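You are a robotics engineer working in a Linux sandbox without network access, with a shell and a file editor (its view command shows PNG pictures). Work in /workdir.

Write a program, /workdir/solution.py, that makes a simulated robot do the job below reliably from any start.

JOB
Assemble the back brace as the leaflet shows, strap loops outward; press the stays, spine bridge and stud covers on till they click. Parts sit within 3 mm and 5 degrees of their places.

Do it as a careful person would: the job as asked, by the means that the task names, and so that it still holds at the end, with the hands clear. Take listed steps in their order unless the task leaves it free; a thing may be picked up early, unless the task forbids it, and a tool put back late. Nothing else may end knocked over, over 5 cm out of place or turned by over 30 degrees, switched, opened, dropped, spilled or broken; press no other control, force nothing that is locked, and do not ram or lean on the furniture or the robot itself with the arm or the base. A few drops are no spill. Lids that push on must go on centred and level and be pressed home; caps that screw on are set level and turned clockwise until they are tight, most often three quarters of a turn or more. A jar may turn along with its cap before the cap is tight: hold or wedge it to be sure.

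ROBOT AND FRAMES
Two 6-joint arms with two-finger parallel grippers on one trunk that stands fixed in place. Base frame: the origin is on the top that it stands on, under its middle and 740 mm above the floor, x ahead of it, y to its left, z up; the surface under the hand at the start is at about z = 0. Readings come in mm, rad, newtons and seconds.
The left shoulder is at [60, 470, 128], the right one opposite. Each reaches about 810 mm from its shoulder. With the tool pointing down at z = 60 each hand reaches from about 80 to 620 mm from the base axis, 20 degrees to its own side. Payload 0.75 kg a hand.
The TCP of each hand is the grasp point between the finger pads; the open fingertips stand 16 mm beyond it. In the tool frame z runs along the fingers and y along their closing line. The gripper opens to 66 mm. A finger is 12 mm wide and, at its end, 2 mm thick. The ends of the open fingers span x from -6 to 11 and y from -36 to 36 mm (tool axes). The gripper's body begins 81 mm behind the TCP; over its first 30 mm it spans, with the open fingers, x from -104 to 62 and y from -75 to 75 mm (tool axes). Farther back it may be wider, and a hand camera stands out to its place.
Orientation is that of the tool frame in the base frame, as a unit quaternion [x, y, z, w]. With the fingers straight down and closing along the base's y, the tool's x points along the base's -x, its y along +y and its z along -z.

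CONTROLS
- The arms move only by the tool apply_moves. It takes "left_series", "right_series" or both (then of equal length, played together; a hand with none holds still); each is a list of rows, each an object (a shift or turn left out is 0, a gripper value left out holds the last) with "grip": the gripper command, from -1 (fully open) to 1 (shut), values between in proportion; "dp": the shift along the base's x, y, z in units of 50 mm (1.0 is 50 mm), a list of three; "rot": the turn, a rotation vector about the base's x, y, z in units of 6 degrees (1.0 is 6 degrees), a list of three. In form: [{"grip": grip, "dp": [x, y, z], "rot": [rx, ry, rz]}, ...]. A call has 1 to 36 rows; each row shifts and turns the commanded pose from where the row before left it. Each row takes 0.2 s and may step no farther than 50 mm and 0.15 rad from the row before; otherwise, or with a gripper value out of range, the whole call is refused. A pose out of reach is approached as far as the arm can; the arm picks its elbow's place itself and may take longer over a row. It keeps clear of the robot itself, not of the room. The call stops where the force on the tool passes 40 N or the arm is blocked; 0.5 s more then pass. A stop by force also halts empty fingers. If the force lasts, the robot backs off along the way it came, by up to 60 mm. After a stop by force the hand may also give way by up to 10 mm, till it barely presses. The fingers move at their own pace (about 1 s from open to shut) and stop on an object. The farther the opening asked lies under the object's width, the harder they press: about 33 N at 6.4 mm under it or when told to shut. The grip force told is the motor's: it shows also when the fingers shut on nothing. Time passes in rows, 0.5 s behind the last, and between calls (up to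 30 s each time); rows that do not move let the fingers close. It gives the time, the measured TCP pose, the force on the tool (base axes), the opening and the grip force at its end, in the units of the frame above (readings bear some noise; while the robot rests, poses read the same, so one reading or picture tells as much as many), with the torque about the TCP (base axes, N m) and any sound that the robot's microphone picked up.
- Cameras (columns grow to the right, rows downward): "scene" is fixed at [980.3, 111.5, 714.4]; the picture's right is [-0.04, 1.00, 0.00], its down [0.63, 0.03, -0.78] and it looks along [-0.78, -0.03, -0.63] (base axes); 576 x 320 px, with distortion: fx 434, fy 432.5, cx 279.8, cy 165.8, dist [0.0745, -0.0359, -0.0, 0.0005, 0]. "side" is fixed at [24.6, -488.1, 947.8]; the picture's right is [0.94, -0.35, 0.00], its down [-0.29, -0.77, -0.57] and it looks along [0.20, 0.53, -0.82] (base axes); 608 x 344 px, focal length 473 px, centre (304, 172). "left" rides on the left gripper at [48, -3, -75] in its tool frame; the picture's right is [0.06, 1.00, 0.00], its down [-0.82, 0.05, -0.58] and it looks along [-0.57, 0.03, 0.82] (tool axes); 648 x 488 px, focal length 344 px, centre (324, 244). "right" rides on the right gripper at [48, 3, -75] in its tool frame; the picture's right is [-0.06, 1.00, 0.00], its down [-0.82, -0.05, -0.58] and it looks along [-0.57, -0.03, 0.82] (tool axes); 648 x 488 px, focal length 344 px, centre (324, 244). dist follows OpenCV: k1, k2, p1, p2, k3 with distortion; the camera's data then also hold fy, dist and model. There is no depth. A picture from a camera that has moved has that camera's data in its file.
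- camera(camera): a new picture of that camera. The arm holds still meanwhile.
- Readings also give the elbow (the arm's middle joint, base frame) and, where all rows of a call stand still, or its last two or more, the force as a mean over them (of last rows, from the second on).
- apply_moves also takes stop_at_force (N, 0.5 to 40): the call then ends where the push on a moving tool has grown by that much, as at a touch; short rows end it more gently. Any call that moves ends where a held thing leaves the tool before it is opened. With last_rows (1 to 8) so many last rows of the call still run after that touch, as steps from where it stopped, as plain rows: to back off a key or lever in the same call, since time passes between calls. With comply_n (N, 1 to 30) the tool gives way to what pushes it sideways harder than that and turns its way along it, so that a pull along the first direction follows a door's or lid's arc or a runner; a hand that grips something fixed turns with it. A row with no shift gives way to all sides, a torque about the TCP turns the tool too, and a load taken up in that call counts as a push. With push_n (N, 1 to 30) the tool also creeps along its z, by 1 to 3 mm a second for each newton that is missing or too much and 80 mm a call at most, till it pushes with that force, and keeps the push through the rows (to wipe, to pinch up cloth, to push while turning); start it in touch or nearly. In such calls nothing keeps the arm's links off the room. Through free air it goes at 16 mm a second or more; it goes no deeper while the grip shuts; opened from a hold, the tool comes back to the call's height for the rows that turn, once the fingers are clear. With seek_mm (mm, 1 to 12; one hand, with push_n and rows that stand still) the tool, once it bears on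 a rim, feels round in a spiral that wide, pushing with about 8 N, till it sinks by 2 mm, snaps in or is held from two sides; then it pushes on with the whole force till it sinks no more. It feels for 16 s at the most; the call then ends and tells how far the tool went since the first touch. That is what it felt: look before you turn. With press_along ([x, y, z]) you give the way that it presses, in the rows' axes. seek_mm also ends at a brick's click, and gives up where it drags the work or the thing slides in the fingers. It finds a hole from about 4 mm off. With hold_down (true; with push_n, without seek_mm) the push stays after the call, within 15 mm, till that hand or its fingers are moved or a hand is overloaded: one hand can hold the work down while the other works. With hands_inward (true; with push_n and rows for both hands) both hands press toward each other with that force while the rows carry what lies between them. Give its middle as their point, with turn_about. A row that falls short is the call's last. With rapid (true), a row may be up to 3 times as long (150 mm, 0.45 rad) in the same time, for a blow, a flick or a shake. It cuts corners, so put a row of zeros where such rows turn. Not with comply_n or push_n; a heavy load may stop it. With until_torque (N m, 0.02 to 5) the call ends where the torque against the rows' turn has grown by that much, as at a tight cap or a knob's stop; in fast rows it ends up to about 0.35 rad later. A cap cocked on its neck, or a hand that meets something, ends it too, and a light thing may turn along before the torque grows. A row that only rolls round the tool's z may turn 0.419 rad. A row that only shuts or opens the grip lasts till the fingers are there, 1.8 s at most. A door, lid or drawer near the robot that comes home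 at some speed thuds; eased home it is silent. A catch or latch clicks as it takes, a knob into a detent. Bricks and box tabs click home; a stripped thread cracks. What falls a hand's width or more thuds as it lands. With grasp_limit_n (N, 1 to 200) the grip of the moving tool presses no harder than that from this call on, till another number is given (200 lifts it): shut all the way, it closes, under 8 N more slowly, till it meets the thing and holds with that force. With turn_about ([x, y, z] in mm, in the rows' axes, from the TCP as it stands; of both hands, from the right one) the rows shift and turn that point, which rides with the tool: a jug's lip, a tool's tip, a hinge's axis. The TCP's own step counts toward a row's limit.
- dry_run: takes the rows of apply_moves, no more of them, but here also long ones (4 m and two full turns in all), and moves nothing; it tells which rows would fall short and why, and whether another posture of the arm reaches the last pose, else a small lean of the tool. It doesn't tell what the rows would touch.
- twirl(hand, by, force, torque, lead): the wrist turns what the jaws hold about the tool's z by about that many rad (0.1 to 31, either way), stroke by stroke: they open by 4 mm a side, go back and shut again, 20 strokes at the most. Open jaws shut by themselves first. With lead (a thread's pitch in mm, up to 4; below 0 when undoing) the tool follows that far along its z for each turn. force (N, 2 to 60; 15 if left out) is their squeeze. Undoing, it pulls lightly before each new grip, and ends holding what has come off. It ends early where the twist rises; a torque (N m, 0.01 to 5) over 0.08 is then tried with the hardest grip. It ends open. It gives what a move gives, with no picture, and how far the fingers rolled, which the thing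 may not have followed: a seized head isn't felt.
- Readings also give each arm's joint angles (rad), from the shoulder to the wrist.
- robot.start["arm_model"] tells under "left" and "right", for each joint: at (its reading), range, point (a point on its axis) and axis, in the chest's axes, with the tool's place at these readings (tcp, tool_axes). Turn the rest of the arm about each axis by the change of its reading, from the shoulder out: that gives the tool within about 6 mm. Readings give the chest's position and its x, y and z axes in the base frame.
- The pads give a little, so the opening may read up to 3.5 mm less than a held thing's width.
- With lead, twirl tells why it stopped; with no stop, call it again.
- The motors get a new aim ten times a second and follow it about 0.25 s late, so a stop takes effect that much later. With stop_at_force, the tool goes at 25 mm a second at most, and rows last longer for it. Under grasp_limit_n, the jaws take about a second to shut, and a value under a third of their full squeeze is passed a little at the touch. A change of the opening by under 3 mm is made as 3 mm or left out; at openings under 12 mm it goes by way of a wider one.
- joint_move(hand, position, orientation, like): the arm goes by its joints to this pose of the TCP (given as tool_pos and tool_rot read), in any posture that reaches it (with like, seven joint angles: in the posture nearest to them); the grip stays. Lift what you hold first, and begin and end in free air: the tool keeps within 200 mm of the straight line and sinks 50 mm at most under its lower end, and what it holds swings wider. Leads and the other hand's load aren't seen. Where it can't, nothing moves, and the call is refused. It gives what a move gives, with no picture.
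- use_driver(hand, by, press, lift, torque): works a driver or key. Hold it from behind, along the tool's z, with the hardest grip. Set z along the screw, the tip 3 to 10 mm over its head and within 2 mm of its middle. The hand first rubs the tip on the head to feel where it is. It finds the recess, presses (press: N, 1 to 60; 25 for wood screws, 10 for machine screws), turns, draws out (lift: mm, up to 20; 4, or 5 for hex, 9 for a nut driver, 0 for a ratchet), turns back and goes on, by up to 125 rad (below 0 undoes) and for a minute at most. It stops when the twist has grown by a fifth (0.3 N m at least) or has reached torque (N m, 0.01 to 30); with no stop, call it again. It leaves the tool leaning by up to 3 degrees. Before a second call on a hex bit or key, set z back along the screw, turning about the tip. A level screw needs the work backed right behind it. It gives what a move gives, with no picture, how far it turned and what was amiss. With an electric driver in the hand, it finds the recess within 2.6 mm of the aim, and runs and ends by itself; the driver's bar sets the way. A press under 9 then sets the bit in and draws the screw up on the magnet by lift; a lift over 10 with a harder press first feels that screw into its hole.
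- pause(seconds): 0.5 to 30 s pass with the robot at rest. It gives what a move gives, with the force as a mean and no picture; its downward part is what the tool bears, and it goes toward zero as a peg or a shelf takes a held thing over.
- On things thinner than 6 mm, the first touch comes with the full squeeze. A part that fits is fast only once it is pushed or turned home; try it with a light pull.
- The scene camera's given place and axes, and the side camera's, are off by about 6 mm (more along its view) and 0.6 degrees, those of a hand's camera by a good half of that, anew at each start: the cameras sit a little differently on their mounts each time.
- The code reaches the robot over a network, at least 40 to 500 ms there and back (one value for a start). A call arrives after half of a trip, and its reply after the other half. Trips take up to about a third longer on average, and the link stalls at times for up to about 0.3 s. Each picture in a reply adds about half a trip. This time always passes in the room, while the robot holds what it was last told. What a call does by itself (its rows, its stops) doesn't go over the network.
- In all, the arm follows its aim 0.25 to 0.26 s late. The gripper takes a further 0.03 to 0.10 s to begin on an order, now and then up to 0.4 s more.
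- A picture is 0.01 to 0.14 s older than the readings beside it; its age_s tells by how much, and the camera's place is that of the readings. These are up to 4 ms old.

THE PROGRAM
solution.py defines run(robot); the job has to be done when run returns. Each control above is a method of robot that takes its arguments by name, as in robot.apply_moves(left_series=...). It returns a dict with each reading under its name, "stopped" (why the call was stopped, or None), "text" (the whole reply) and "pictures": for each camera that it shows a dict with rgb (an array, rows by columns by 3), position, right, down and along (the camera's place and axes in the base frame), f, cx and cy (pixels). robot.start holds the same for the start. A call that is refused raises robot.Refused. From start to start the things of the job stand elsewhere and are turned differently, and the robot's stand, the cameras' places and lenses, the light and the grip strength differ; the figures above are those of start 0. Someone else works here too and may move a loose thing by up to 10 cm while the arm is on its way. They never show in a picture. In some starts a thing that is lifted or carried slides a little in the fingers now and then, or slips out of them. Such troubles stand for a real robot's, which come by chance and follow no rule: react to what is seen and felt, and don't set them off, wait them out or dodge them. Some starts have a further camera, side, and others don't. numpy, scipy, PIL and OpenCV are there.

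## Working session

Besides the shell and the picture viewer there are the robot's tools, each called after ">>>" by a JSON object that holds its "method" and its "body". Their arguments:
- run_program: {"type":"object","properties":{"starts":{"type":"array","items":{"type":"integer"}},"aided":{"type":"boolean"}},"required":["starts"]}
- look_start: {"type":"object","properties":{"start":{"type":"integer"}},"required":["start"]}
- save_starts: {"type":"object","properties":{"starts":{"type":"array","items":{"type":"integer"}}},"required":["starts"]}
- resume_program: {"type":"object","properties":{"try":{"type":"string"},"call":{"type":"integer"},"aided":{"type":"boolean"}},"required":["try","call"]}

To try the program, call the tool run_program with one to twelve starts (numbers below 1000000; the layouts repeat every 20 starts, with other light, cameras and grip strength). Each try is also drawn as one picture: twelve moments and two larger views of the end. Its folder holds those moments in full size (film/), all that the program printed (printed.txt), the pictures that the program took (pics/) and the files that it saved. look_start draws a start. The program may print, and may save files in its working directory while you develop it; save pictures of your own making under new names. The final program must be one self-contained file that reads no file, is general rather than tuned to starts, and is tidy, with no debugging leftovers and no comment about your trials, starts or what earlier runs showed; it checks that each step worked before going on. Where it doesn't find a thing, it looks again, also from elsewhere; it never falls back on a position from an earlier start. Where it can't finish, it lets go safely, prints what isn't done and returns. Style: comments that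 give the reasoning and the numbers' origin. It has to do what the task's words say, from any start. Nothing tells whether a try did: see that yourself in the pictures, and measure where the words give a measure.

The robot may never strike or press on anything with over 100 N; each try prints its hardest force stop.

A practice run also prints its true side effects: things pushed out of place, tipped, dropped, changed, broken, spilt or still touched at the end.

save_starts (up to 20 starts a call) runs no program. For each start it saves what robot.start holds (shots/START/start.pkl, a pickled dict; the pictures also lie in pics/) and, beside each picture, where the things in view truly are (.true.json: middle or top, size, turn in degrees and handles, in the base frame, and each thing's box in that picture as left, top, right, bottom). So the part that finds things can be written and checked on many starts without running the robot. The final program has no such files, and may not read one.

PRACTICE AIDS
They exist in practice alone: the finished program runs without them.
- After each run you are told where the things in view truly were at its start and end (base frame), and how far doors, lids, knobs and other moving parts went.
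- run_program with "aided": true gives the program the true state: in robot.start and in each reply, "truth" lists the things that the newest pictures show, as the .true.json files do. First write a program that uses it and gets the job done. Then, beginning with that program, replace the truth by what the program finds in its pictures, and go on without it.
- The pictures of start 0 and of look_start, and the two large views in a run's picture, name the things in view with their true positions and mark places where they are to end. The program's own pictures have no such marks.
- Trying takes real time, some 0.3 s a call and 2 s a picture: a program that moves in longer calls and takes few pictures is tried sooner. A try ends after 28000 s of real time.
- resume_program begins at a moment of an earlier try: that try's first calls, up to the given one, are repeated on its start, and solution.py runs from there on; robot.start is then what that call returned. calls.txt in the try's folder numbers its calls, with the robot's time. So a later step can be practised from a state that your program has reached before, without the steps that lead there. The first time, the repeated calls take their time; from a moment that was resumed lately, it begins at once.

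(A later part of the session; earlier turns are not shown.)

```bash
cd /workdir && cat src/f_arm.py
```

```text
# ----------------------------------------------------------------------------------------------
# An arm: its kinematics, what its readings get wrong, and moves that allow for its friction.
# ----------------------------------------------------------------------------------------------

DOWN = np.diag([-1.0, 1.0, -1.0])  # fingers straight down, closing along y
FULL_OPENING = 66.0
WRIST_REACH = 566.0  # shoulder to wrist; the controller stretches the arm to about 575
ROW_SHIFT, ROW_TURN = 35.0, 0.135  # below the 50 mm and 0.15 rad that a row may step
# A moving joint trails its command by its friction over its stiffness, and all rest a little off
# it for their weight (rad, shoulder to wrist; read off slow sweeps to and fro).
FRICTION = np.array([4.5, 11.5, 7.0, 4.0, 2.5, 5.0]) / 1000
STIFFNESS = np.array([43, 265, 227, 10.4, 37, 10.4]) * 1000  # N mm for each rad
DROOP = np.array([0.0, 0.039, 0.033, 0.1, 0.05, 0.0]) / 1000  # rad for each mm of the gripper's lever


def orthonormal(columns):
    left, _, right = np.linalg.svd(np.transpose(columns))
    return left @ right


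def leaning(yaw=0.0, pitch=0.0):
    """Tool axes, turned by yaw from DOWN, with the fingertips swung away from the camera by pitch."""
    return rot(Z * yaw) @ rot(-Y * pitch) @ DOWN


def turning(axes, points, about):
    """The step of a pose at `about` for a unit turn round each axis: one column each."""
    return np.vstack([np.cross(axes, about - points).T, np.transpose(axes)])


def shifting(pivot, about):
    """Turns a step of a body about the pivot into the same step about another point."""
    return np.c_[np.eye(6, 3), turning(np.eye(3), pivot, about)]


class Chain:
    """The six joints as robot.start["arm_model"] gives them."""

    def __init__(self, model, chest):
        self.used = [i for i, (low, high) in enumerate(model["range"]) if low < high]
        self.at, self.range, self.points, self.axes = (
            np.array(model[key], float)[self.used] for key in ("at", "range", "point", "axis"))
        self.points, self.axes = self.points + chest, unit(self.axes)
        self.tool = pose(np.add(model["tcp"], chest), orthonormal(model["tool_axes"]))
        self.shoulder = self.points[1]
        self.wrist = apply(inv(self.tool), self.points[4])

    def forward(self, joints):
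        """The tool's pose, and each joint's axis and a point on it."""
        T, axes, points = np.eye(4), np.empty((6, 3)), np.empty((6, 3))
        for i, (axis, point) in enumerate(zip(self.axes, self.points)):
            axes[i], points[i] = T[:3, :3] @ axis, apply(T, point)
            turn = rot(axis * (joints[i] - self.at[i]))
            T = T @ pose(point - turn @ point, turn)
        return T @ self.tool, axes, points

    def inverse(self, target, joints):
        """Newton's method from the given joints on."""
        for _ in range(40):
            T, axes, points = self.forward(joints)
            step = np.linalg.solve(turning(axes, points, T[:3, 3]), gap(target, T))
            largest = np.abs(step).max()
            joints = joints + step * min(1, 0.4 / max(largest, 1e-9))
            if largest < 1e-4:
                break
        return joints

    def stretch(self, target):
        return np.linalg.norm(apply(target, self.wrist) - self.shoulder)

    def posture(self, target):
        """The joints that reach the pose with the elbow up, or None."""
        if not 170 < self.stretch(target) < WRIST_REACH:
            return None
        out, now = apply(target, self.wrist) - self.shoulder, self.points[4] - self.shoulder
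        swing = wrap(np.arctan2(out[1], out[0]) - np.arctan2(now[1], now[0]))
        joints = self.at + np.eye(6)[0] * swing * self.axes[0, 2]
        T, axes, _ = self.forward(joints)
        joints[5] += wrap(yaw_of(target) - yaw_of(T)) * np.sign(axes[5, 2])
        joints = self.inverse(target, joints)
        joints[5] = wrap(joints[5])
        free = (joints > self.range[:, 0] + 0.12) & (joints < self.range[:, 1] - 0.12)
        return joints if free.all() and joints[4] > 0.3 else None


class Arm:
    """Poses are true ones, in the frame in which the panel is located, unless they are called read."""

    # Unknown at the start: the joints' zeros (the robot's data give 2 to 6 degrees in all), where
    # the arm stands from the panel, and what the fingers leave open about the camera's mount.
    PRIOR = np.diag(1 / np.r_[(np.array([0.1, 1.5, 1.5, 3.0, 2.5, 3.0]) * DEG) ** 2,
                              np.diag(spread(40, 40, 6, 0.4, 0.4, 6)), np.diag(spread(0.4, 0.4, 0.6, 0.2, 0.2, 0.2))])
    UNEXPLAINED = spread(0.2, 0.2, 0.2, 0.06, 0.06, 0.06)  # of the camera's pose, once these are known

    def __init__(self, robot, hand):
        self.robot, self.hand = robot, hand
        self.side = 1 if hand == "left" else -1
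        start = robot.start
        self.chain = Chain(start["arm_model"][hand], np.array(start["chest position"]))
        self.base = np.eye(4)  # the robot's base frame in the world frame, roughly
        self.errors, self.covariance = np.zeros(18), np.linalg.inv(self.PRIOR)
        self.sightings = []
        self.clicks = 0
        self.joints = self.chain.at
        self.note(start)
        self.find_mount(start["pictures"].get(hand) or robot.camera(camera=hand)["pictures"][hand])
        self.drift, self.friction = np.zeros(6), FRICTION
        self.take_aim()

    # Readings and their errors.

    def note(self, reply):
        read = pose(reply[self.hand + "_tool_pos"], Rotation.from_quat(reply[self.hand + "_tool_rot"]).as_matrix())
        self.joints = self.chain.inverse(read, np.array(reply[self.hand + "_joint angles"])[self.chain.used])
        self.opening = reply[self.hand + "_grip_width"]
        self.force = np.array(reply[self.hand + "_force"])
        self.clicks += any(sound in str(reply.get("heard")) for sound in ("snap", "click"))
        self.reply = reply

    def stand(self):
        shoulder = pose(self.chain.shoulder)
        return nudged(self.base @ shoulder, self.errors[6:12]) @ inv(shoulder)

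    def tool(self, joints=None):
        return self.stand() @ self.chain.forward((self.joints if joints is None else joints) + self.errors[:6])[0]

    def rates(self, joints, about):
        """The step of a pose that rides with the tool at `about`, for a unit turn of each joint."""
        _, axes, points = self.chain.forward(joints + self.errors[:6])
        stand = self.stand()
        return turning(axes @ stand[:3, :3].T, apply(stand, points), about)

    def solve(self, target, near=None):
        """The readings at which the tool truly has that pose."""
        target = inv(self.stand()) @ target
        if near is not None:
            return self.chain.inverse(target, near + self.errors[:6]) - self.errors[:6]
        joints = self.chain.posture(target)
        return None if joints is None else joints - self.errors[:6]

    def stretch(self, target):
        return self.chain.stretch(inv(self.stand()) @ target)

    # The camera.

    def find_mount(self, picture):
        """The camera's true pose on the gripper, from where it sees the fingers."""
        camera = pose(picture["position"], orthonormal([picture[key] for key in ("right", "down", "along")]))
        self.read_mount = inv(self.chain.forward(self.joints)[0]) @ camera
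        guess = inv(self.read_mount)
        lever = shifting(np.zeros(3), guess[:3, 3])
        fit = Fit([View(picture, np.eye(4))], [(finger_shape(self.opening), np.eye(4))], guess,
                  lever @ spread(2.2, 2.2, 4.5, 0.35, 0.35, 0.35) @ lever.T)
        self.finger_mount = inv(fit.pose)

    def camera(self, joints):
        """The camera's pose, and its step for each of the unknown errors."""
        tool = self.tool(joints)
        camera = tool @ nudged(self.finger_mount, self.errors[12:])
        about = camera[:3, 3]
        stand = shifting(apply(self.stand(), self.chain.shoulder), about)
        return camera, np.c_[self.rates(joints, about), stand, np.kron(np.eye(2), tool[:3, :3])]

    def look(self):
        picture = self.robot.camera(camera=self.hand)["pictures"][self.hand]
        camera = pose(picture["position"], orthonormal([picture[key] for key in ("right", "down", "along")]))
        joints = self.chain.inverse(camera @ inv(self.read_mount), self.joints)
        view = View(picture, self.camera(joints)[0])
        view.arm, view.joints, view.opening = self, joints, self.opening
        view.free = free_of_fingers(view, self.finger_mount, self.opening)
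        return view

    def sight(self, view, bodies, others=(), guess=None):
        """Fits fixed bodies, given in the world frame, to a view.  Returns the fit and the camera's
        pose that it implies.  A guess is a camera pose and its covariance about the world's origin."""
        camera, rates = self.camera(view.joints)
        if guess is None:
            lever = shifting(camera[:3, 3], np.zeros(3))
            guess = camera, lever @ (rates @ self.covariance @ rates.T + 2 * self.UNEXPLAINED) @ lever.T
        view.camera = guess[0]
        fit = Fit([view], bodies, np.eye(4), guess[1], others)
        view.camera = camera
        return fit, inv(fit.pose) @ guess[0]

    def learn(self, view, fit, camera):
        """Adds a sighting and solves for the errors again, from all sightings so far."""
        lever = shifting(camera[:3, 3], np.zeros(3))
        information = lever.T @ fit.information @ lever
        information = np.linalg.solve(np.eye(6) + information @ self.UNEXPLAINED, information)
        self.sightings.append((view.joints, camera, information))
        for _ in range(4):
            normal, pull = self.PRIOR.copy(), -self.PRIOR @ self.errors
            for joints, seen, information in self.sightings:
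                expected, rates = self.camera(joints)
                miss = gap(seen, expected)
                weight = 1 if seen is camera and _ < 2 else 1 / (1 + miss @ information @ miss / 20)
                normal += weight * rates.T @ information @ rates
                pull += weight * rates.T @ information @ miss
            self.covariance = np.linalg.inv(normal)
            self.errors = self.errors + self.covariance @ pull
        view.camera = self.camera(view.joints)[0]

    # Moving.

    def sag(self, joints):
        """How far each joint rests off its command, for the weight that hangs from it."""
        return self.drift - DROOP * self.rates(joints, apply(self.tool(joints), -120 * Z))[2]

    def take_aim(self):
        """Rows count from the commanded pose, which is unknown at the start and after a stop.  A
        move by joints to where the arm stands anyway sets it."""
        self.command = self.joints - self.sag(self.joints)
        self.aim = self.chain.forward(self.command)[0]
        like = np.zeros(7)
        like[self.chain.used] = self.command
        self.note(self.robot.joint_move(hand=self.hand, position=list(self.aim[:3, 3]), like=list(like),
                                        orientation=list(Rotation.from_matrix(self.aim[:3, :3]).as_quat())))

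    def send(self, commands, opening=None, rest=1, shift=ROW_SHIFT, **options):
        """Takes the commanded joints through the given ones.  Tells whether it got to the end."""
        rows = []
        for command in commands:
            change, pace = command - self.command, 0
            for joints in np.linspace(self.command, command, 5):
                T, axes, points = self.chain.forward(joints)
                step = turning(axes, points, T[:3, 3]) @ change
                pace = max(pace, np.linalg.norm(step[:3]) / shift, np.linalg.norm(step[3:]) / ROW_TURN)
            count = int(max(pace, np.abs(change).max() / ROW_TURN)) + 1
            for joints in np.linspace(self.command, command, count + 1)[1:]:
                aim = self.chain.forward(joints)[0]
                step = gap(aim, self.aim)
                rows.append({"dp": list(step[:3] / 50), "rot": list(step[3:] / (6 * DEG))})
                self.aim = aim
            self.command = command
        rows += [{} for _ in range(rest)]
        if opening is not None:
            rows[0]["grip"] = 1 - 2 * opening / FULL_OPENING
        for first in range(0, len(rows), 36):
            self.note(self.robot.apply_moves(**{self.hand + "_series": rows[first:first + 36]}, **options))
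            if self.reply["stopped"]:
                self.take_aim()
                return False
        return True

    def follow(self, path, **options):
        """Takes the readings through the given joints: each command leads by its joint's friction."""
        commands, before = [], self.joints
        for joints in path:
            went, before = joints - before, joints
            commands.append(joints - self.sag(joints) + self.friction * np.clip(went / (0.3 * FRICTION), -1, 1))
        done = self.send(commands, **options)
        if done:
            miss = np.clip(self.joints - path[-1], -0.008, 0.008) * (np.abs(went) > 2 * FRICTION)
            self.drift = self.drift + 0.15 * miss
            self.friction = np.clip(self.friction - 0.1 * miss * np.sign(went), FRICTION / 2, FRICTION * 2)
        return done

    def straight(self, target, pitch=20.0):
        """Joints along the straight line from the tool to the target."""
        start, path = self.tool(), [self.joints]
        step = gap(target, start)
        count = int(np.linalg.norm(step[:3]) / pitch) + 1
        for share in np.arange(1, count + 1) / count:
            path.append(self.solve(nudged(start, step * share), path[-1]))
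        return path[1:]

    def slide(self, target, **options):
        return self.follow(self.straight(target), **options)

    def miss(self, target, point):
        return apply(target, point) - apply(self.tool(), point)

    def sink(self, depth, target=None, point=TIP, gain=0.5):
        """A short step down, steering a point of the tool toward its place in the target pose.

        Going down keeps shoulder, elbow and wrist sliding, so they follow small corrections; the
        controller scatters their aims by half a millimetre, hence the gain.  The other joints
        stand still, and are taken across their play only where they are out."""
        now = self.tool()
        rates = self.rates(self.joints, apply(now, point))
        across = unit(rates[:3, 0])
        miss = np.zeros(3) if target is None else self.miss(target, point) * [1, 1, 0]
        shift = gain * (miss - across * (miss @ across)) - Z * depth
        change = np.linalg.solve(rates, np.r_[shift, 0, 0, 0])
        command = self.command + change
        turns = np.zeros(6)
        if abs(miss @ across) > 0.25:
            turns[0] = miss @ across / np.linalg.norm(rates[:3, 0])
        yaw = 0 if target is None else gap(target, now)[5] - turns[0] * rates[5, 0]
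        if abs(yaw) > 0.25 * DEG:
            turns[5] = yaw / rates[5, 5]
        still = [0, 3, 5]
        turns += change * (np.abs(change) > 0.001)
        command[still] = (self.joints - self.sag(self.joints) + turns + 0.8 * self.friction * np.sign(turns))[still]
        return self.send([command], shift=2.0)

    def settle(self, target, point=TIP, steps=4, opening=None):
        """Comes down on the target in steps of 2.5 mm."""
        final = self.solve(target, self.joints)
        above = self.solve(raised(target, 2.5 * steps), final)
        self.follow([self.solve(raised(target, 2.5 * steps + 14), above)], opening=opening, rest=0)
        self.follow([above], shift=6.0)
        for left in range(steps, 0, -1):
            self.sink(max(1.6, -self.miss(target, point)[2] / left), target, point, 0.8 if left == steps else 0.5)
            if self.miss(target, point)[2] > -0.8:
                break
        return self.miss(target, point)

    def jaws(self, opening):
        self.note(self.robot.apply_moves(**{self.hand + "_series": [{"grip": 1 - 2 * opening / FULL_OPENING}]}))

    def push(self, joints, force):
        """Bears straight down at those joints' pose.  The arm is a spring that is softer in some
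        directions than in others, so each joint is commanded past them by its own share."""
        torques = -force * self.rates(joints, apply(self.tool(joints), TIP))[2]
        return self.send([joints - self.sag(joints) + torques / STIFFNESS], shift=4.0)
```

```bash
cd /workdir && cat src/g_room.py src/h_find.py
```

```text
# ----------------------------------------------------------------------------------------------
# Room for the hand: a map of heights, one cell to the mm.
# ----------------------------------------------------------------------------------------------

MAP_CORNER, MAP_CELLS = np.array([-520, -680]), np.array([800, 1360])
BASKET_HEIGHT = 101.0  # triangulated, as is the leaflet's lean of 30 degrees
LEAFLET_LEAN = 30 * DEG
MAST = ((47, 50), (34, 150), (22, 900))  # radius and height of its foot, clamp and pole
ARM_FOOT = ((108, 15), (72, 170))


def cells(points):
    at = np.clip(np.rint(points[..., :2]).astype(int) - MAP_CORNER, 0, MAP_CELLS - 1)
    return at[..., 0], at[..., 1]


def columns(shape, T):
    """For each solid of a body, the whole mm that it covers: x, y, lowest and highest z."""
    for planes, corners in zip(shape.solids, shape.corners):
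        corners = apply(T, corners)
        spans = (np.arange(np.floor(low), high + 1) for low, high in zip(corners.min(0)[:2], corners.max(0)))
        flat = np.stack(np.meshgrid(*spans), -1).reshape(-1, 2)
        normals = planes[:, :3] @ T[:3, :3].T
        rise = np.where(np.abs(normals[:, 2]) < 1e-6, 1e-6, normals[:, 2])
        z = (normals @ T[:3, 3] - planes[:, 3] - flat @ normals[:, :2].T + 1e-3) / rise
        low, high = z[:, rise < 0].max(1), z[:, rise > 0].min(1)
        yield np.c_[flat, low, high][high > low]


def stamped(heights, bodies):
    heights = heights.copy()
    for body in bodies:
        for block in columns(*body):
            heights[cells(block)] = np.maximum(heights[cells(block)], block[:, 3])
    return heights


def underside(kind, pitch=2):
    blocks = np.vstack(list(columns(kind.shape, np.eye(4))))
    return blocks[(blocks[:, :2] % pitch == 0).all(1), :3]


def resting(kind, x, y, yaw, heights):
    """The pose in which the part lies as low as the things under it allow."""
    points = apply(level(0, 0, 0, yaw), underside(kind))
    lift = heights[cells(points + [x, y, 0])] - points[:, 2]
    # The pull toward level settles a part whose middle lies just over an edge.
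    z, *slopes = linprog([1, 0.3, 0.3, 0.3, 0.3], -np.c_[np.ones(len(points)), points[:, :2], -points[:, :2]], -lift).x
    up = unit([slopes[2] - slopes[0], slopes[3] - slopes[1], 1])
    return pose((x, y, z), rot(unit(np.cross(Z, up)) * np.arccos(up[2])) @ rot(Z * yaw))


def tall_things(base, shoulders, basket):
    """Heights of the robot's mast and feet, the basket and the leaflet.  The strip behind the board
    is kept clear as if the leaflet stood all along it."""
    shape = Shape()
    for centre, drums in [((0, 0, 0), MAST)] + [(shoulder, ARM_FOOT) for shoulder in shoulders]:
        for radius, height in drums:
            shape.prism(circle(radius, *apply(base, centre)[:2]), 0, height, None)
    if basket is not None:
        shape.prism(basket, 0, BASKET_HEIGHT, None)
    behind = np.arange(MAP_CELLS[0]) + MAP_CORNER[0] - BOARD[:, 0].max() - 2
    leaflet = np.repeat(np.maximum(behind / np.tan(LEAFLET_LEAN), 0)[:, None], MAP_CELLS[1], 1)
    return stamped(leaflet.astype(np.float32), [(shape, np.eye(4))])


def hand_points():
    """Points on one finger (y counts from its pad) and on the rest of the hand, in the tool frame.
    Measured in the other hand's pictures; they agree with the spans in the robot's data."""
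    finger = []
    for z in np.r_[16:-10:-2, -10:-74:-6]:
        front, back, outside = (np.interp(-z, [-16, 40, 52, 73], values) for values in
                                ([-1.2, -25, -31, -26], [8.6, 22, 29, 26], [1.8, 27, 28, 28]))
        finger += [(x, y, z) for x in np.linspace(front, back, int((back - front) / 4) + 2)
                   for y in np.linspace(0, outside, int(outside / 6) + 2)]
    body = []
    boxes = (((-33, 28), (-77, 77), (-100, -73)),  # the fingers' rail
             ((25, 62), (-15, 15), (-95, -70)),  # camera
             ((-106, -30), (-38, 38), (-133, -90)),  # the housing in front
             ((-38, 25), (-45, 45), (-220, -100)))  # wrist
    for box in boxes:
        grid = np.stack(np.meshgrid(*(np.linspace(a, b, (b - a) // 9 + 2) for a, b in box)), -1).reshape(-1, 3)
        body.append(grid[np.isin(grid[:, 0], box[0]) | np.isin(grid[:, 1], box[1]) | (grid[:, 2] == box[2][1])])
    return np.array(finger), np.vstack(body)


FINGER_POINTS, BODY_POINTS = hand_points()


def hand_at(opening):
    return np.vstack([finger_points(FINGER_POINTS, opening, side) for side in (-1, 1)] + [BODY_POINTS])


class Room:
    MARGINS = (1.5, 3.0, 5.0)  # mm to the side; the first is three times the arm's usual miss

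    def __init__(self, heights):
        self.heights = heights
        x, y = np.mgrid[-5:6, -5:6]
        self.widened = [cv2.dilate(heights, (np.hypot(x, y) <= margin).astype(np.uint8)) for margin in self.MARGINS]

    def margin(self, points, above=0.6):
        """The widest of the margins that the points keep, or 0.  The map has no overhangs, so the
        way straight up from there is as free."""
        at = cells(points)
        free = [margin for margin, heights in zip(self.MARGINS, self.widened) if (points[:, 2] - heights[at]).min() > above]
        return max(free, default=0)
# ----------------------------------------------------------------------------------------------
# Finding things that may lie anywhere.
# ----------------------------------------------------------------------------------------------

def dark_spots(view):
    """Where small round spots lie at the panel's height that hold less blue than their surroundings."""
    blue = np.log(view.smooth[..., 2] + 8)
    spots = []
    for size in (1.6, 2.6, 4.2):  # px; a vent is 5 to 16 px wide from 400 to 120 mm
        inner = cv2.GaussianBlur(blue, (0, 0), size * 0.6)
        ring = np.rint(circle(2.6 * size, corners=10)).astype(int)
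        depth = np.min([np.roll(inner, (y, x), (0, 1)) for x, y in ring], 0) - inner
        rows, columns = np.nonzero((depth > 0.08) & (depth == cv2.dilate(depth, np.ones((7, 7)))) & view.free)
        spots += [(depth[r, c], c, r) for r, c in zip(rows, columns)]
    found = []
    for _, column, row in sorted(spots, reverse=True):
        point = view.on_plane([column, row], PANEL_TOP)
        if np.linalg.norm(point - view.camera[:3, 3]) < 520 and all(np.hypot(*(point[:2] - p)) > 6 for p in found):
            found.append(point[:2])
    return np.array(found[:120]).reshape(-1, 2)


def similarity(model, seen):
    """Factor and origin that take points, given as complex numbers, onto others."""
    centred = model - model.mean()
    factor = np.vdot(centred, seen) / np.vdot(centred, centred)
    return factor, seen.mean() - factor * model.mean()


def panel_guesses(view):
    """Camera poses in the world frame under which the panel's two rows of vents meet such spots."""
    spots = dark_spots(view) @ [1, 1j]
    vents = VENTS @ [1, 1j]
    ranked = {}
    for a, b in itertools.permutations(spots, 2):
        if abs(abs(b - a) / 32 - 1) > 0.14:  # a tilt of some degrees changes the scale so much
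            continue
        for first in vents[:5]:
            scale, centre = (b - a) / 32, a - first * (b - a) / 32
            for limit in (6, 4, 3):
                distance = np.abs(spots - (centre + scale * vents)[:, None])
                met = distance.min(1) < limit
                if met.sum() < 6:
                    break
                scale, centre = similarity(vents[met], spots[distance.argmin(1)[met]])
            else:
                if min(met[:7].sum(), met[7:].sum()) >= 2:
                    key = (round(centre.real / 8), round(centre.imag / 8), round(np.angle(scale) / 0.3))
                    ranked[key] = met.sum(), VENTS[met], spots[distance.argmin(1)[met]]
    guesses = []
    for _, model, seen in sorted(ranked.values(), key=lambda entry: -entry[0])[:5]:
        pixels = view.project(np.c_[seen.real, seen.imag, np.full(len(seen), PANEL_TOP)])
        lens = np.array([[view.f, 0, view.centre[0]], [0, view.f, view.centre[1]], [0, 0, 1]])
        for sign in (1, -1):  # the vents look the same from either end
            points = np.c_[sign * model, np.full(len(model), PANEL_TOP)]
            scale, centre = similarity(sign * model @ [1, 1j], seen)
            rough = inv(view.camera) @ level(centre.real, centre.imag, 0, np.angle(scale))
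            turn, shift = cv2.solvePnPRefineLM(points, pixels, lens, None, rotvec(rough[:3, :3]), rough[:3, 3].copy())
            guesses.append(inv(pose(shift.ravel(), rot(turn))))
    return guesses


def find_panel(view):
    """The panel's fit in a view of an arm that is not yet calibrated, and the camera's pose."""
    best = None
    for camera in panel_guesses(view):
        if np.linalg.norm(camera[2, :3] - view.camera[2, :3]) > 12 * DEG:
            continue
        fit, camera = view.arm.sight(view, [(PANEL, np.eye(4))], guess=(camera, spread(1, 1, 4, 1.5, 1.5, 1)))
        if fit.seen > 120 and fit.support > 0.65 and (best is None or fit.support > best[0].support):
            best = fit, camera
    return best


CELL = 2.0  # mm; the thinnest part is seven cells wide


def seen_from_above(views, z):
    """The views laid onto the plane at that height, each cell from the view that is most nearly
    above it: the cells' places, their colours' logarithms, and that view's number (or -1)."""
    points = np.stack(np.meshgrid(*(np.arange(0, n, CELL) for n in MAP_CELLS), z, indexing="ij"), -1)[:, :, 0]
    points[..., :2] += MAP_CORNER
    steepest, source = np.full(points.shape[:2], 0.45), np.full(points.shape[:2], -1)
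    colours = np.full(points.shape, 150, np.float32)
    for number, view in enumerate(views):
        pixels, sight = view.project(points), unit(points - view.camera[:3, 3])
        better = view.shows(pixels) & (sight @ view.camera[:3, 2] > 0.3) & (-sight[..., 2] > steepest)
        colours[better], steepest[better], source[better] = view.colours(pixels)[better], -sight[better, 2], number
    return points, np.log(colours + 8), source


def tinted(logs, tint):
    """Measures in which each colour stands out from board, table and panel.  They are differences
    of logarithms, so that the light's strength and cast only add a constant."""
    red, green, blue = np.moveaxis(logs, -1, 0)
    return {PURPLE: (red + blue) / 2 - green, ORANGE: red - blue, WHITE: 2 * blue - red,
            DARK: -logs.max(-1) - np.maximum(red - green, 0)}[tint]


def find_basket(views):
    """The outline of the green basket at the height of its rim, or None."""
    points, logs, _ = seen_from_above(views, BASKET_HEIGHT)
    green = (tinted(logs, PURPLE) < -0.45).astype(np.uint8)  # the basket has about -0.9, the table -0.15
    green = cv2.morphologyEx(green, cv2.MORPH_OPEN, np.ones((2, 2), np.uint8))
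    count, labels, stats, _ = cv2.connectedComponentsWithStats(cv2.dilate(green, np.ones((9, 9), np.uint8)))
    if count < 2 or stats[1:, cv2.CC_STAT_AREA].max() < 1000:
        return None
    inside = points[(labels == 1 + stats[1:, cv2.CC_STAT_AREA].argmax()) & (green > 0), :2]
    return inside[ConvexHull(inside).vertices]


def likeness(values, kind):
    """For each cell, how well the part's outline parts its colour from that around it (the
    difference of the means over the scatter), at the best yaw; and that yaw."""
    length, width, _ = kind.size
    reach = int(np.hypot(length, width) / 2 / CELL) + 5
    x, y = np.mgrid[-reach:reach + 1, -reach:reach + 1] * CELL
    best, yaws = np.zeros_like(values), np.zeros_like(values)
    for yaw in np.arange(0, np.pi, 5 * DEG) if kind.turns else [0]:
        along, across = x * np.cos(yaw) + y * np.sin(yaw), y * np.cos(yaw) - x * np.sin(yaw)
        out = np.maximum(np.abs(along) - length / 2, np.abs(across) - width / 2) if kind.turns else np.hypot(x, y) - width / 2
        moments = []
        for zone in (out < -1.5, (out > 2.5) & (out < 8)):
            mean, square = (cv2.filter2D(v, -1, zone.astype(np.float32) / zone.sum()) for v in (values, values ** 2))
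            moments += [mean, np.maximum(square - mean ** 2, 0)]
        score = (moments[0] - moments[2]) / np.sqrt(moments[1] + moments[3] + 0.01)
        yaws[score > best] = yaw
        best = np.maximum(best, score)
    return best, yaws


def doubt(T, sigmas, pivot=None):
    """Covariance of the pose T from standard deviations along and about its own axes."""
    lever = shifting(T[:3, 3] if pivot is None else pivot, T[:3, 3]) @ np.kron(np.eye(2), T[:3, :3])
    return lever @ spread(*sigmas) @ lever.T


def fit_lying(views, kind, x, y, yaw, ground, others, shift=3.0, turn=3.0):
    """Fits a part that lies at about that place.  What it rests on gives its height and tilt better
    than a picture can; next to an edge there are several ways for it to lie, and each is tried."""
    guesses = []
    for dx, dy in ((0, 0), (4, 0), (-4, 0), (0, 4), (0, -4)):
        T = resting(kind, x + dx, y + dy, yaw, ground)
        T[:2, 3] = x, y
        if all(np.abs(gap(T, other) / [9, 9, 2, 0.04, 0.04, 9]).max() > 1 for other in guesses):
            guesses.append(T)
    fits = []
    for T in guesses:
        sure = 1 if tilt_of(T) < 0.01 else 3 if tilt_of(T) < 0.2 else 25
        sigmas = (shift, shift, 0.5 * sure ** 0.5, 0.4 * sure, 0.4 * sure, turn)
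        fits.append(Fit(views, [(kind.shape, np.eye(4))], T, doubt(T, sigmas), others))
    return max(fits, key=lambda fit: fit.support)


def find_parts(views, wanted, ground, blocked, bodies):
    """Finds the loose parts; wanted lists their kinds.  Cells that are blocked can hold none."""
    height = 15.0  # about the middle of the heights at which parts lie
    points, logs, source = seen_from_above(views, height)
    free = (source >= 0) & ~blocked[cells(points)]
    scores, yaws = {}, {}
    for kind in set(wanted):
        values = tinted(logs, kind.tint)
        scores[kind], yaws[kind] = likeness(values - np.median(values), kind)
        scores[kind][~free] = 0
    wanted, parts = list(wanted), []
    for _ in range(60):
        kind = max(wanted, key=lambda kind: scores[kind].max(), default=None)
        if kind is None or scores[kind].max() < 0.8:
            break
        cell = np.unravel_index(scores[kind].argmax(), free.shape)
        point, yaw, view = points[cell], yaws[kind][cell], views[source[cell]]
        middle = resting(kind, *point[:2], yaw, ground)[2, 3] + kind.size[2] / 2
        x, y, _ = view.on_plane(view.project(point), middle)
        near = sorted(views, key=lambda view: np.linalg.norm(view.camera[:3, 3] - point))[:4]
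        others = bodies + [part.body for part in parts if np.linalg.norm(part.pose[:3, 3] - point) < 150]
        fit = max((fit_lying(near, kind, x, y, yaw + flip, ground, others) for flip in ((0, np.pi) if kind.turns == 1 else (0,))),
                  key=lambda fit: fit.support)
        scores[kind][np.linalg.norm(points - point, axis=-1) < 12] = 0
        if fit.support > 0.5 and fit.weakest > 0.25 and fit.seen > 12:
            parts.append(Part(kind, fit.pose))
            wanted.remove(kind)
            taken = (np.abs(apply(inv(fit.pose), points)[..., :2]) < np.array(kind.size[:2]) / 2 + 4).all(-1)
            for score in scores.values():
                score[taken] = 0
    return parts
```

```bash
cd /workdir && cat src/i_plan.py src/j_job.py
```

```text
# ----------------------------------------------------------------------------------------------
# Planning: which hand takes a part, where, and at what lean.
# ----------------------------------------------------------------------------------------------

PITCHES = np.array([0, 10, -10, 18, -18, 26, 34]) * DEG  # a lean lengthens the reach
RELEASE = 7.0  # mm by which the jaws open beyond a part
RUN_IN = 26.0  # mm that Arm.settle needs above its target


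class Grip:
    """A way to hold a kind of part; tool is the tool's pose in the part's frame."""

    def __init__(self, kind, spot, depth, yaw, pitch):
        x, y, self.width = spot
        axes = leaning(yaw, pitch)
        # A leaning fingertip reaches lowest with one corner of its 10 mm wide end.
        self.tool = pose([x, y, depth + 5 * abs(np.sin(pitch))] - axes @ TIP, axes)
        self.drop = max(2 - depth, 0)  # it is let go this much early, to keep the tips 2 mm off the ground
        self.cost = (pitch / (20 * DEG)) ** 2 + (x / 50) ** 2 + 2 * kind.depths.index(depth)
        self.label = (x, depth, round(yaw / DEG), round(pitch / DEG))  #DEBUG


def grips_for(kind):
    yaws = (0, np.pi) if kind.turns == 1 else (0,)
    return [Grip(kind, *choice) for choice in itertools.product(kind.grips, kind.depths, yaws, PITCHES)]


def ways(arm, kind, T, grips, room, lift=0.0, putting=False):
    """For each grip with which the arm can hold the part at T and that far above it: a cost, the
    pose of the part (of all in which it looks alike), and the room that the fingers have."""
    found = {}
    for grip in grips:
        hand, options = hand_at(grip.width + RELEASE), []
        for alike in kind.alike(T):
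            tool = raised(alike @ grip.tool, putting * grip.drop)
            stretch = max(arm.stretch(tool), arm.stretch(raised(tool, lift + RUN_IN)))
            margin = room.margin(apply(tool, hand)) if stretch < WRIST_REACH else 0
            if margin:
                out = unit(tool[:2, 3] - apply(arm.stand(), arm.chain.shoulder)[:2])
                cost = (max(stretch - 530, 0) / 25) ** 2 + 9 / margin + 0.3 * (tool[:2, 0] @ out)
                options.append((cost, alike, margin))
        options.sort(key=lambda option: option[0])
        for option in options:
            if arm.solve(option[1] @ grip.tool) is not None:
                found[grip] = option
                break
    return found


class Transfer:
    """One hand's way of taking a part from one pose to another."""

    def __init__(self, arm, grip, start, end):
        self.arm, self.grip = arm, grip
        self.cost = grip.cost + start[0] + end[0]
        self.start, self.margin, self.end = start[1], start[2], end[1]


def cheapest(arm, starts, ends):
    transfers = [Transfer(arm, grip, starts[grip], ends[grip]) for grip in starts if grip in ends]
    return min(transfers, key=lambda transfer: transfer.cost, default=None)


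def free_spots(kind, arms, room):
    """Level, empty places for a part, those first that lie nearest to both arms."""
    length, width, _ = kind.size
    border = np.array([length / 2 + 8, width / 2 + (24 if kind is CARRIER else 8)])
    patch = np.stack(np.meshgrid(*(np.linspace(-b, b, int(b) + 1) for b in border), 0), -1).reshape(-1, 3)
    shoulders = np.array([apply(arm.stand(), arm.chain.shoulder)[:2] for arm in arms])
    grid = itertools.product(np.arange(-330, 0, 12), np.arange(-300, 301, 12))
    for x, y in sorted(grid, key=lambda spot: np.linalg.norm(shoulders - spot, axis=1).max()):
        for yaw in np.array([90, 0, 45, 135] if kind.turns else [0]) * DEG:
            heights = room.heights[cells(apply(level(x, y, 0, yaw), patch))]
            if np.ptp(heights) < 0.1 and heights[0] < BOARD_TOP + 0.1:
                yield level(x, y, heights[0], yaw)


def plan(arms, part, place, room):
    """The next transfer of the part, and whether it ends at the place.  Where no one grip serves
    at both ends, the part is first laid down where the other hand, or another grip, can take it."""
    kind = part.kind
    grips = grips_for(kind)
    starts = {arm: ways(arm, kind, part.pose, grips, room) for arm in arms}
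    ends = {arm: ways(arm, kind, place, grips, room, kind.entry, True) for arm in arms}
    options = [(transfer.cost, transfer, True) for arm in arms if (transfer := cheapest(arm, starts[arm], ends[arm]))]
    if any(starts.values()) and any(ends.values()) and min((option[0] for option in options), default=99) > 14:
        for spot in itertools.islice(free_spots(kind, arms, room), 0, 120, 3):
            puts = {arm: ways(arm, kind, spot, starts[arm], room, 0, True) for arm in arms}
            takes = {arm: ways(arm, kind, spot, ends[arm], room) for arm in arms}
            legs = [min(filter(None, transfers), key=lambda transfer: transfer.cost, default=None) for transfers in
                    ([cheapest(arm, starts[arm], puts[arm]) for arm in arms], [cheapest(arm, takes[arm], ends[arm]) for arm in arms])]
            if all(legs):
                options.append((legs[0].cost + legs[1].cost + 2, legs[0], False))
                if len(options) > 6:
                    break
    return min(options, key=lambda option: option[0])[1:] if options else (None, False)

# ----------------------------------------------------------------------------------------------
# The job.
# ----------------------------------------------------------------------------------------------

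ORIGIN = np.eye(4)


class Trouble(Exception):
    """A step went wrong in a way that a fresh look and another try may mend."""


class Job:
    def __init__(self, robot):
        self.robot = robot
        self.arms = [Arm(robot, hand) for hand in ("left", "right")]
        self.random = np.random.default_rng(1)
        self.ground = stamped(np.zeros(MAP_CELLS, np.float32), [(JIG, ORIGIN), (PANEL, ORIGIN)])
        self.tall = np.zeros(MAP_CELLS, np.float32)
        self.loose, self.fitted = [], {}  # fitted: the part for each finished step's number
        self.busy = None  # the arm that is not parked

    # What is where.

    def parts(self, but=None):
        return [part for part in self.loose + list(self.fitted.values()) if part is not but]

    def bodies(self, but=None):
        return [(PANEL, ORIGIN)] + [part.body for part in self.parts(but)]

    def room(self, but=None):
        return Room(stamped(np.maximum(self.ground, self.tall), [part.body for part in self.parts(but)]))

    def look(self, arm, held=()):
        """A picture; whatever it shows of the panel also improves the arm's calibration."""
        view = arm.look()
        fit, camera = arm.sight(view, [(PANEL, ORIGIN)], self.bodies()[1:] + list(held))
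        if fit.seen > 50 and fit.support > 0.7:
            arm.learn(view, fit, camera)
        self.debug_view(view, fit, camera)  #DEBUG
        return view

    # Getting about.

    def park(self, arm):
        arm.follow([arm.solve(arm.base @ pose((230, arm.side * 400, 260), leaning(-arm.side * 20 * DEG)))], opening=FULL_OPENING)

    def use(self, arm):
        """Only one hand is over the work at a time."""
        if self.busy not in (None, arm):
            self.rise(self.busy, 150)
            self.park(self.busy)
        self.busy = arm

    def overhead(self, arm, T, height):
        """T with the fingertips at that height, drawn toward the shoulder if the reach demands it."""
        T = raised(T, height - apply(T, TIP)[2])
        inward = unit((apply(arm.stand(), arm.chain.shoulder) - T[:3, 3]) * [1, 1, 0])
        while arm.stretch(T) > WRIST_REACH + 4:
            T = pose(T[:3, 3] + 2 * inward, T[:3, :3])
        return T

    def rise(self, arm, height):
        if apply(arm.tool(), TIP)[2] < height - 3:
            arm.follow(arm.straight(self.overhead(arm, arm.tool(), height)), rest=0)

    def travel(self, arm, target, room, load=None, opening=None):
        """Takes the hand to 75 mm over the table above the target: on that level if the way is free,
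        else on a higher one.  The load is points of a held part, in the tool frame."""
        self.use(arm)
        points = hand_at(max(arm.opening, opening or 0))
        points = points if load is None else np.vstack([points, load])
        goal = arm.solve(target)
        for height in (75, 125, 180):
            start = self.overhead(arm, arm.tool(), max(height, apply(arm.tool(), TIP)[2]))
            ends = arm.solve(start, arm.joints), arm.solve(self.overhead(arm, target, height), goal)
            count = int(np.abs(ends[1] - ends[0]).max() / 0.025) + 2
            if all(room.margin(apply(arm.tool(joints), points), above=12) == room.MARGINS[-1] for joints in np.linspace(*ends, count)):
                break
        self.rise(arm, height)
        arm.follow([ends[1]], opening=opening, rest=2)
        if height > 75:
            arm.slide(self.overhead(arm, target, 75), rest=2)

    # Calibrating and surveying.

    def telling_view(self, arm, like):
        """Of 60 poses from which the camera sees the panel, the one that tells most about the arm."""
        options = []
        for _ in range(5000):
            yaw, pitch, roll, x, y, distance = self.random.uniform((-170, -20, -25, -50, -20, 160), (60, 35, 25, 30, 80, 260))
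            axes = leaning(arm.side * yaw * DEG, pitch * DEG) @ rot(X * roll * DEG)
            # The middle of the strip that the fingers leave free lies 14 degrees off the tool's axis.
            eye = np.array([x, arm.side * y, PANEL_TOP]) - axes @ unit([-0.25, 0, 1]) * distance
            tool = pose(eye - axes @ arm.finger_mount[:3, 3], axes)
            joints = arm.solve(tool) if tool[2, 3] > 95 and tool[0, 3] < 20 else None
            if joints is not None:
                camera, rates = arm.camera(joints)
                pixels = Edges(like, [(PANEL, ORIGIN)], camera=camera).rates(like, camera[:3, 3], camera)
                information = pixels.T @ pixels
                information = np.linalg.solve(np.eye(6) + information @ arm.UNEXPLAINED, information)
                gain = np.linalg.slogdet(np.eye(6) + information @ rates @ arm.covariance @ rates.T)[1]
                options.append((gain * (len(pixels) > 150), joints))
            if len(options) == 60:
                break
        return max(options, key=lambda option: option[0])[1]

    def calibrate(self, arm):
        """Finds the panel, and learns the arm's errors from six more views of it."""
        self.use(arm)
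        for x, y, yaw in ((340, 100, 55), (300, 170, 90), (340, 170, 20), (240, 100, 40), (320, 300, 90)):
            arm.follow([arm.solve(pose((x, arm.side * y, 215), leaning(-arm.side * yaw * DEG, 5 * DEG)))], rest=2)
            view = arm.look()
            found = find_panel(view)
            if found:
                break
        else:
            raise Trouble("the panel is not to be seen")
        panel = view.camera @ inv(found[1])
        arm.base = inv(level(*panel[:2, 3], 0, yaw_of(panel)))
        arm.learn(view, *found)
        for _ in range(6):
            arm.follow([self.telling_view(arm, view)], rest=2)
            view = self.look(arm)

    def sweep(self, arm):
        """Five views that cover the arm's half of the table; each shows a strip 145 mm wide."""
        self.use(arm)
        self.rise(arm, 150)
        views = []
        for y, z, pitch in ((110, 205, 8), (190, 235, 0), (300, 235, 0), (410, 235, 0), (520, 235, 0)):
            tool = arm.base @ pose((295, arm.side * y, z), leaning(-arm.side * 90 * DEG, pitch * DEG))
            arm.follow([arm.solve(tool)], opening=FULL_OPENING, rest=2)
            views.append(self.look(arm))
            self.debug_mark(survey=True)  #DEBUG
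        return views

    def take_stock(self, views):
        shoulders = [arm.chain.shoulder for arm in self.arms]
        self.tall = tall_things(self.arms[0].stand(), shoulders, find_basket(views))
        self.loose = []
        blocked = (self.tall > 60) | (stamped(np.zeros_like(self.tall), self.bodies()[1:]) > 0)
        wanted = [kind for number, (kind, _) in enumerate(STEPS) if number not in self.fitted]
        self.loose = find_parts(views, wanted, stamped(self.ground, self.bodies()[1:]), blocked, self.bodies())

    # Taking a part.

    def check_lying(self, view, part):
        """Brings a loose part's pose up to date from a close view."""
        others = self.bodies(part)
        fit = fit_lying([view], part.kind, *part.pose[:2, 3], yaw_of(part.pose), stamped(self.ground, others[1:]), others, 2.0, 1.5)
        self.debug_fit("lying", part, fit, view)  #DEBUG
        if fit.support < 0.5 or fit.seen < 15:
            raise Trouble(f"the {part.kind.name} is no longer where it was")
        part.pose = fit.pose

    def pick(self, part, transfer):
        """Returns the part's pose in the tool frame."""
        arm, grip, room = transfer.arm, transfer.grip, self.room(part)
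        turn = inv(part.pose) @ transfer.start
        tight = transfer.margin < room.MARGINS[-1]
        opening = grip.width + RELEASE + (0 if tight else 5)
        self.travel(arm, transfer.start @ grip.tool, self.room(), opening=opening if tight else FULL_OPENING)
        self.check_lying(self.look(arm), part)
        target = part.pose @ turn @ grip.tool
        miss = arm.settle(target, opening=opening)
        self.debug_say(arm, "down", miss)  #DEBUG
        arm.jaws(0)
        self.debug_say(arm, "shut")  #DEBUG
        self.check_width(arm, grip, part)
        # Shutting brings the part into the middle between the pads, and square with them.
        held = inv(arm.tool()) @ part.pose @ turn
        off = gap(held, inv(grip.tool))
        return nudged(inv(grip.tool), off * [1, 0, 1, 0, 1, 0])

    def check_width(self, arm, grip, part):
        if abs(arm.opening + 1.2 - grip.width) > 2.5:  # the pads give by 1.2 mm under the full squeeze
            raise Trouble(f"the {part.kind.name} is not between the fingers")

    # Putting it on.

    def check_held(self, arm, part, held):
        """Looks at the part in the hand, which may have slid there, and at what it is to go on."""
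        view = self.look(arm, [(part.kind.shape, arm.tool() @ held)])
        tool = arm.tool(view.joints)
        lever = doubt(tool, (1.0, 0.15, 0.6, 0.4, 1.0, 0.3), apply(tool, TIP))
        move = shifting(tool[:3, 3], (tool @ held)[:3, 3])
        fit = Fit([view], [(part.kind.shape, ORIGIN)], tool @ held, move @ lever @ move.T)
        part.pose = tool @ held  #DEBUG
        self.debug_fit("held", part, fit, view)  #DEBUG
        return inv(tool) @ fit.pose, view

    def put(self, part, transfer, held, final):
        arm, grip, kind = transfer.arm, transfer.grip, part.kind
        entry = kind.entry if final else 0
        room = self.room()
        self.travel(arm, transfer.end @ inv(held), room, apply(held, np.vstack(kind.shape.corners)))
        arm.slide(raised(transfer.end @ inv(held), entry + RUN_IN), rest=2)
        self.check_width(arm, grip, part)
        held, view = self.check_held(arm, part, held)
        target, point = transfer.end @ inv(held), held[:3, 3]
        miss = arm.settle(raised(target, entry + 2), point)
        self.debug_say(arm, "over", miss)  #DEBUG
        stalled, heights = 0, []
        while -arm.miss(target, point)[2] > grip.drop + 0.6 and stalled < 3:
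            before = arm.tool()[2, 3]
            arm.sink(2.0, target, point)
            stalled = stalled + 1 if before - arm.tool()[2, 3] < 0.4 else 0
            heights.append(arm.miss(target, point).round(1).tolist())  #DEBUG
        print("   sink", heights)  #DEBUG
        if final and kind.clicks:
            self.press(arm)
        self.debug_look(arm)  #DEBUG
        arm.follow([arm.joints], rest=0)
        arm.jaws(grip.width + RELEASE)
        self.rise(arm, 75)
        part.pose = transfer.end
        self.loose.append(part)
        arm.jaws(FULL_OPENING)
        view = self.look(arm)
        fit = Fit([view], [(kind.shape, ORIGIN)], part.pose, doubt(part.pose, (1.5, 1.5, 1.5, 1, 1, 1)), self.bodies(part))
        self.debug_fit("left", part, fit, view)  #DEBUG

    def press(self, arm):
        joints, clicks = arm.joints, arm.clicks
        for force in range(8, 37, 4):
            arm.push(joints, force)
            self.debug_say(arm, f"push {force}")  #DEBUG
            if arm.clicks > clicks:
                return True
        return False

    def fit_part(self, number):
        kind, place = STEPS[number]
        # Parts from the left go to the places on the left, which come first.
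        part = max((part for part in self.loose if part.kind is kind), key=lambda part: part.pose[1, 3])
        final = False
        while not final:
            transfer, final = plan(self.arms, part, place, self.room(part))
            print(number, kind.name, transfer.arm.hand, transfer.grip.label, round(transfer.cost, 1), final)  #DEBUG
            held = self.pick(part, transfer)
            self.loose.remove(part)
            self.put(part, transfer, held, final)
        self.loose.remove(part)
        self.fitted[number] = part

    def begin(self):
        for arm in self.arms:
            self.park(arm)
        views = []
        for arm in self.arms:
            self.calibrate(arm)
            views += self.sweep(arm)
        self.take_stock(views)
```

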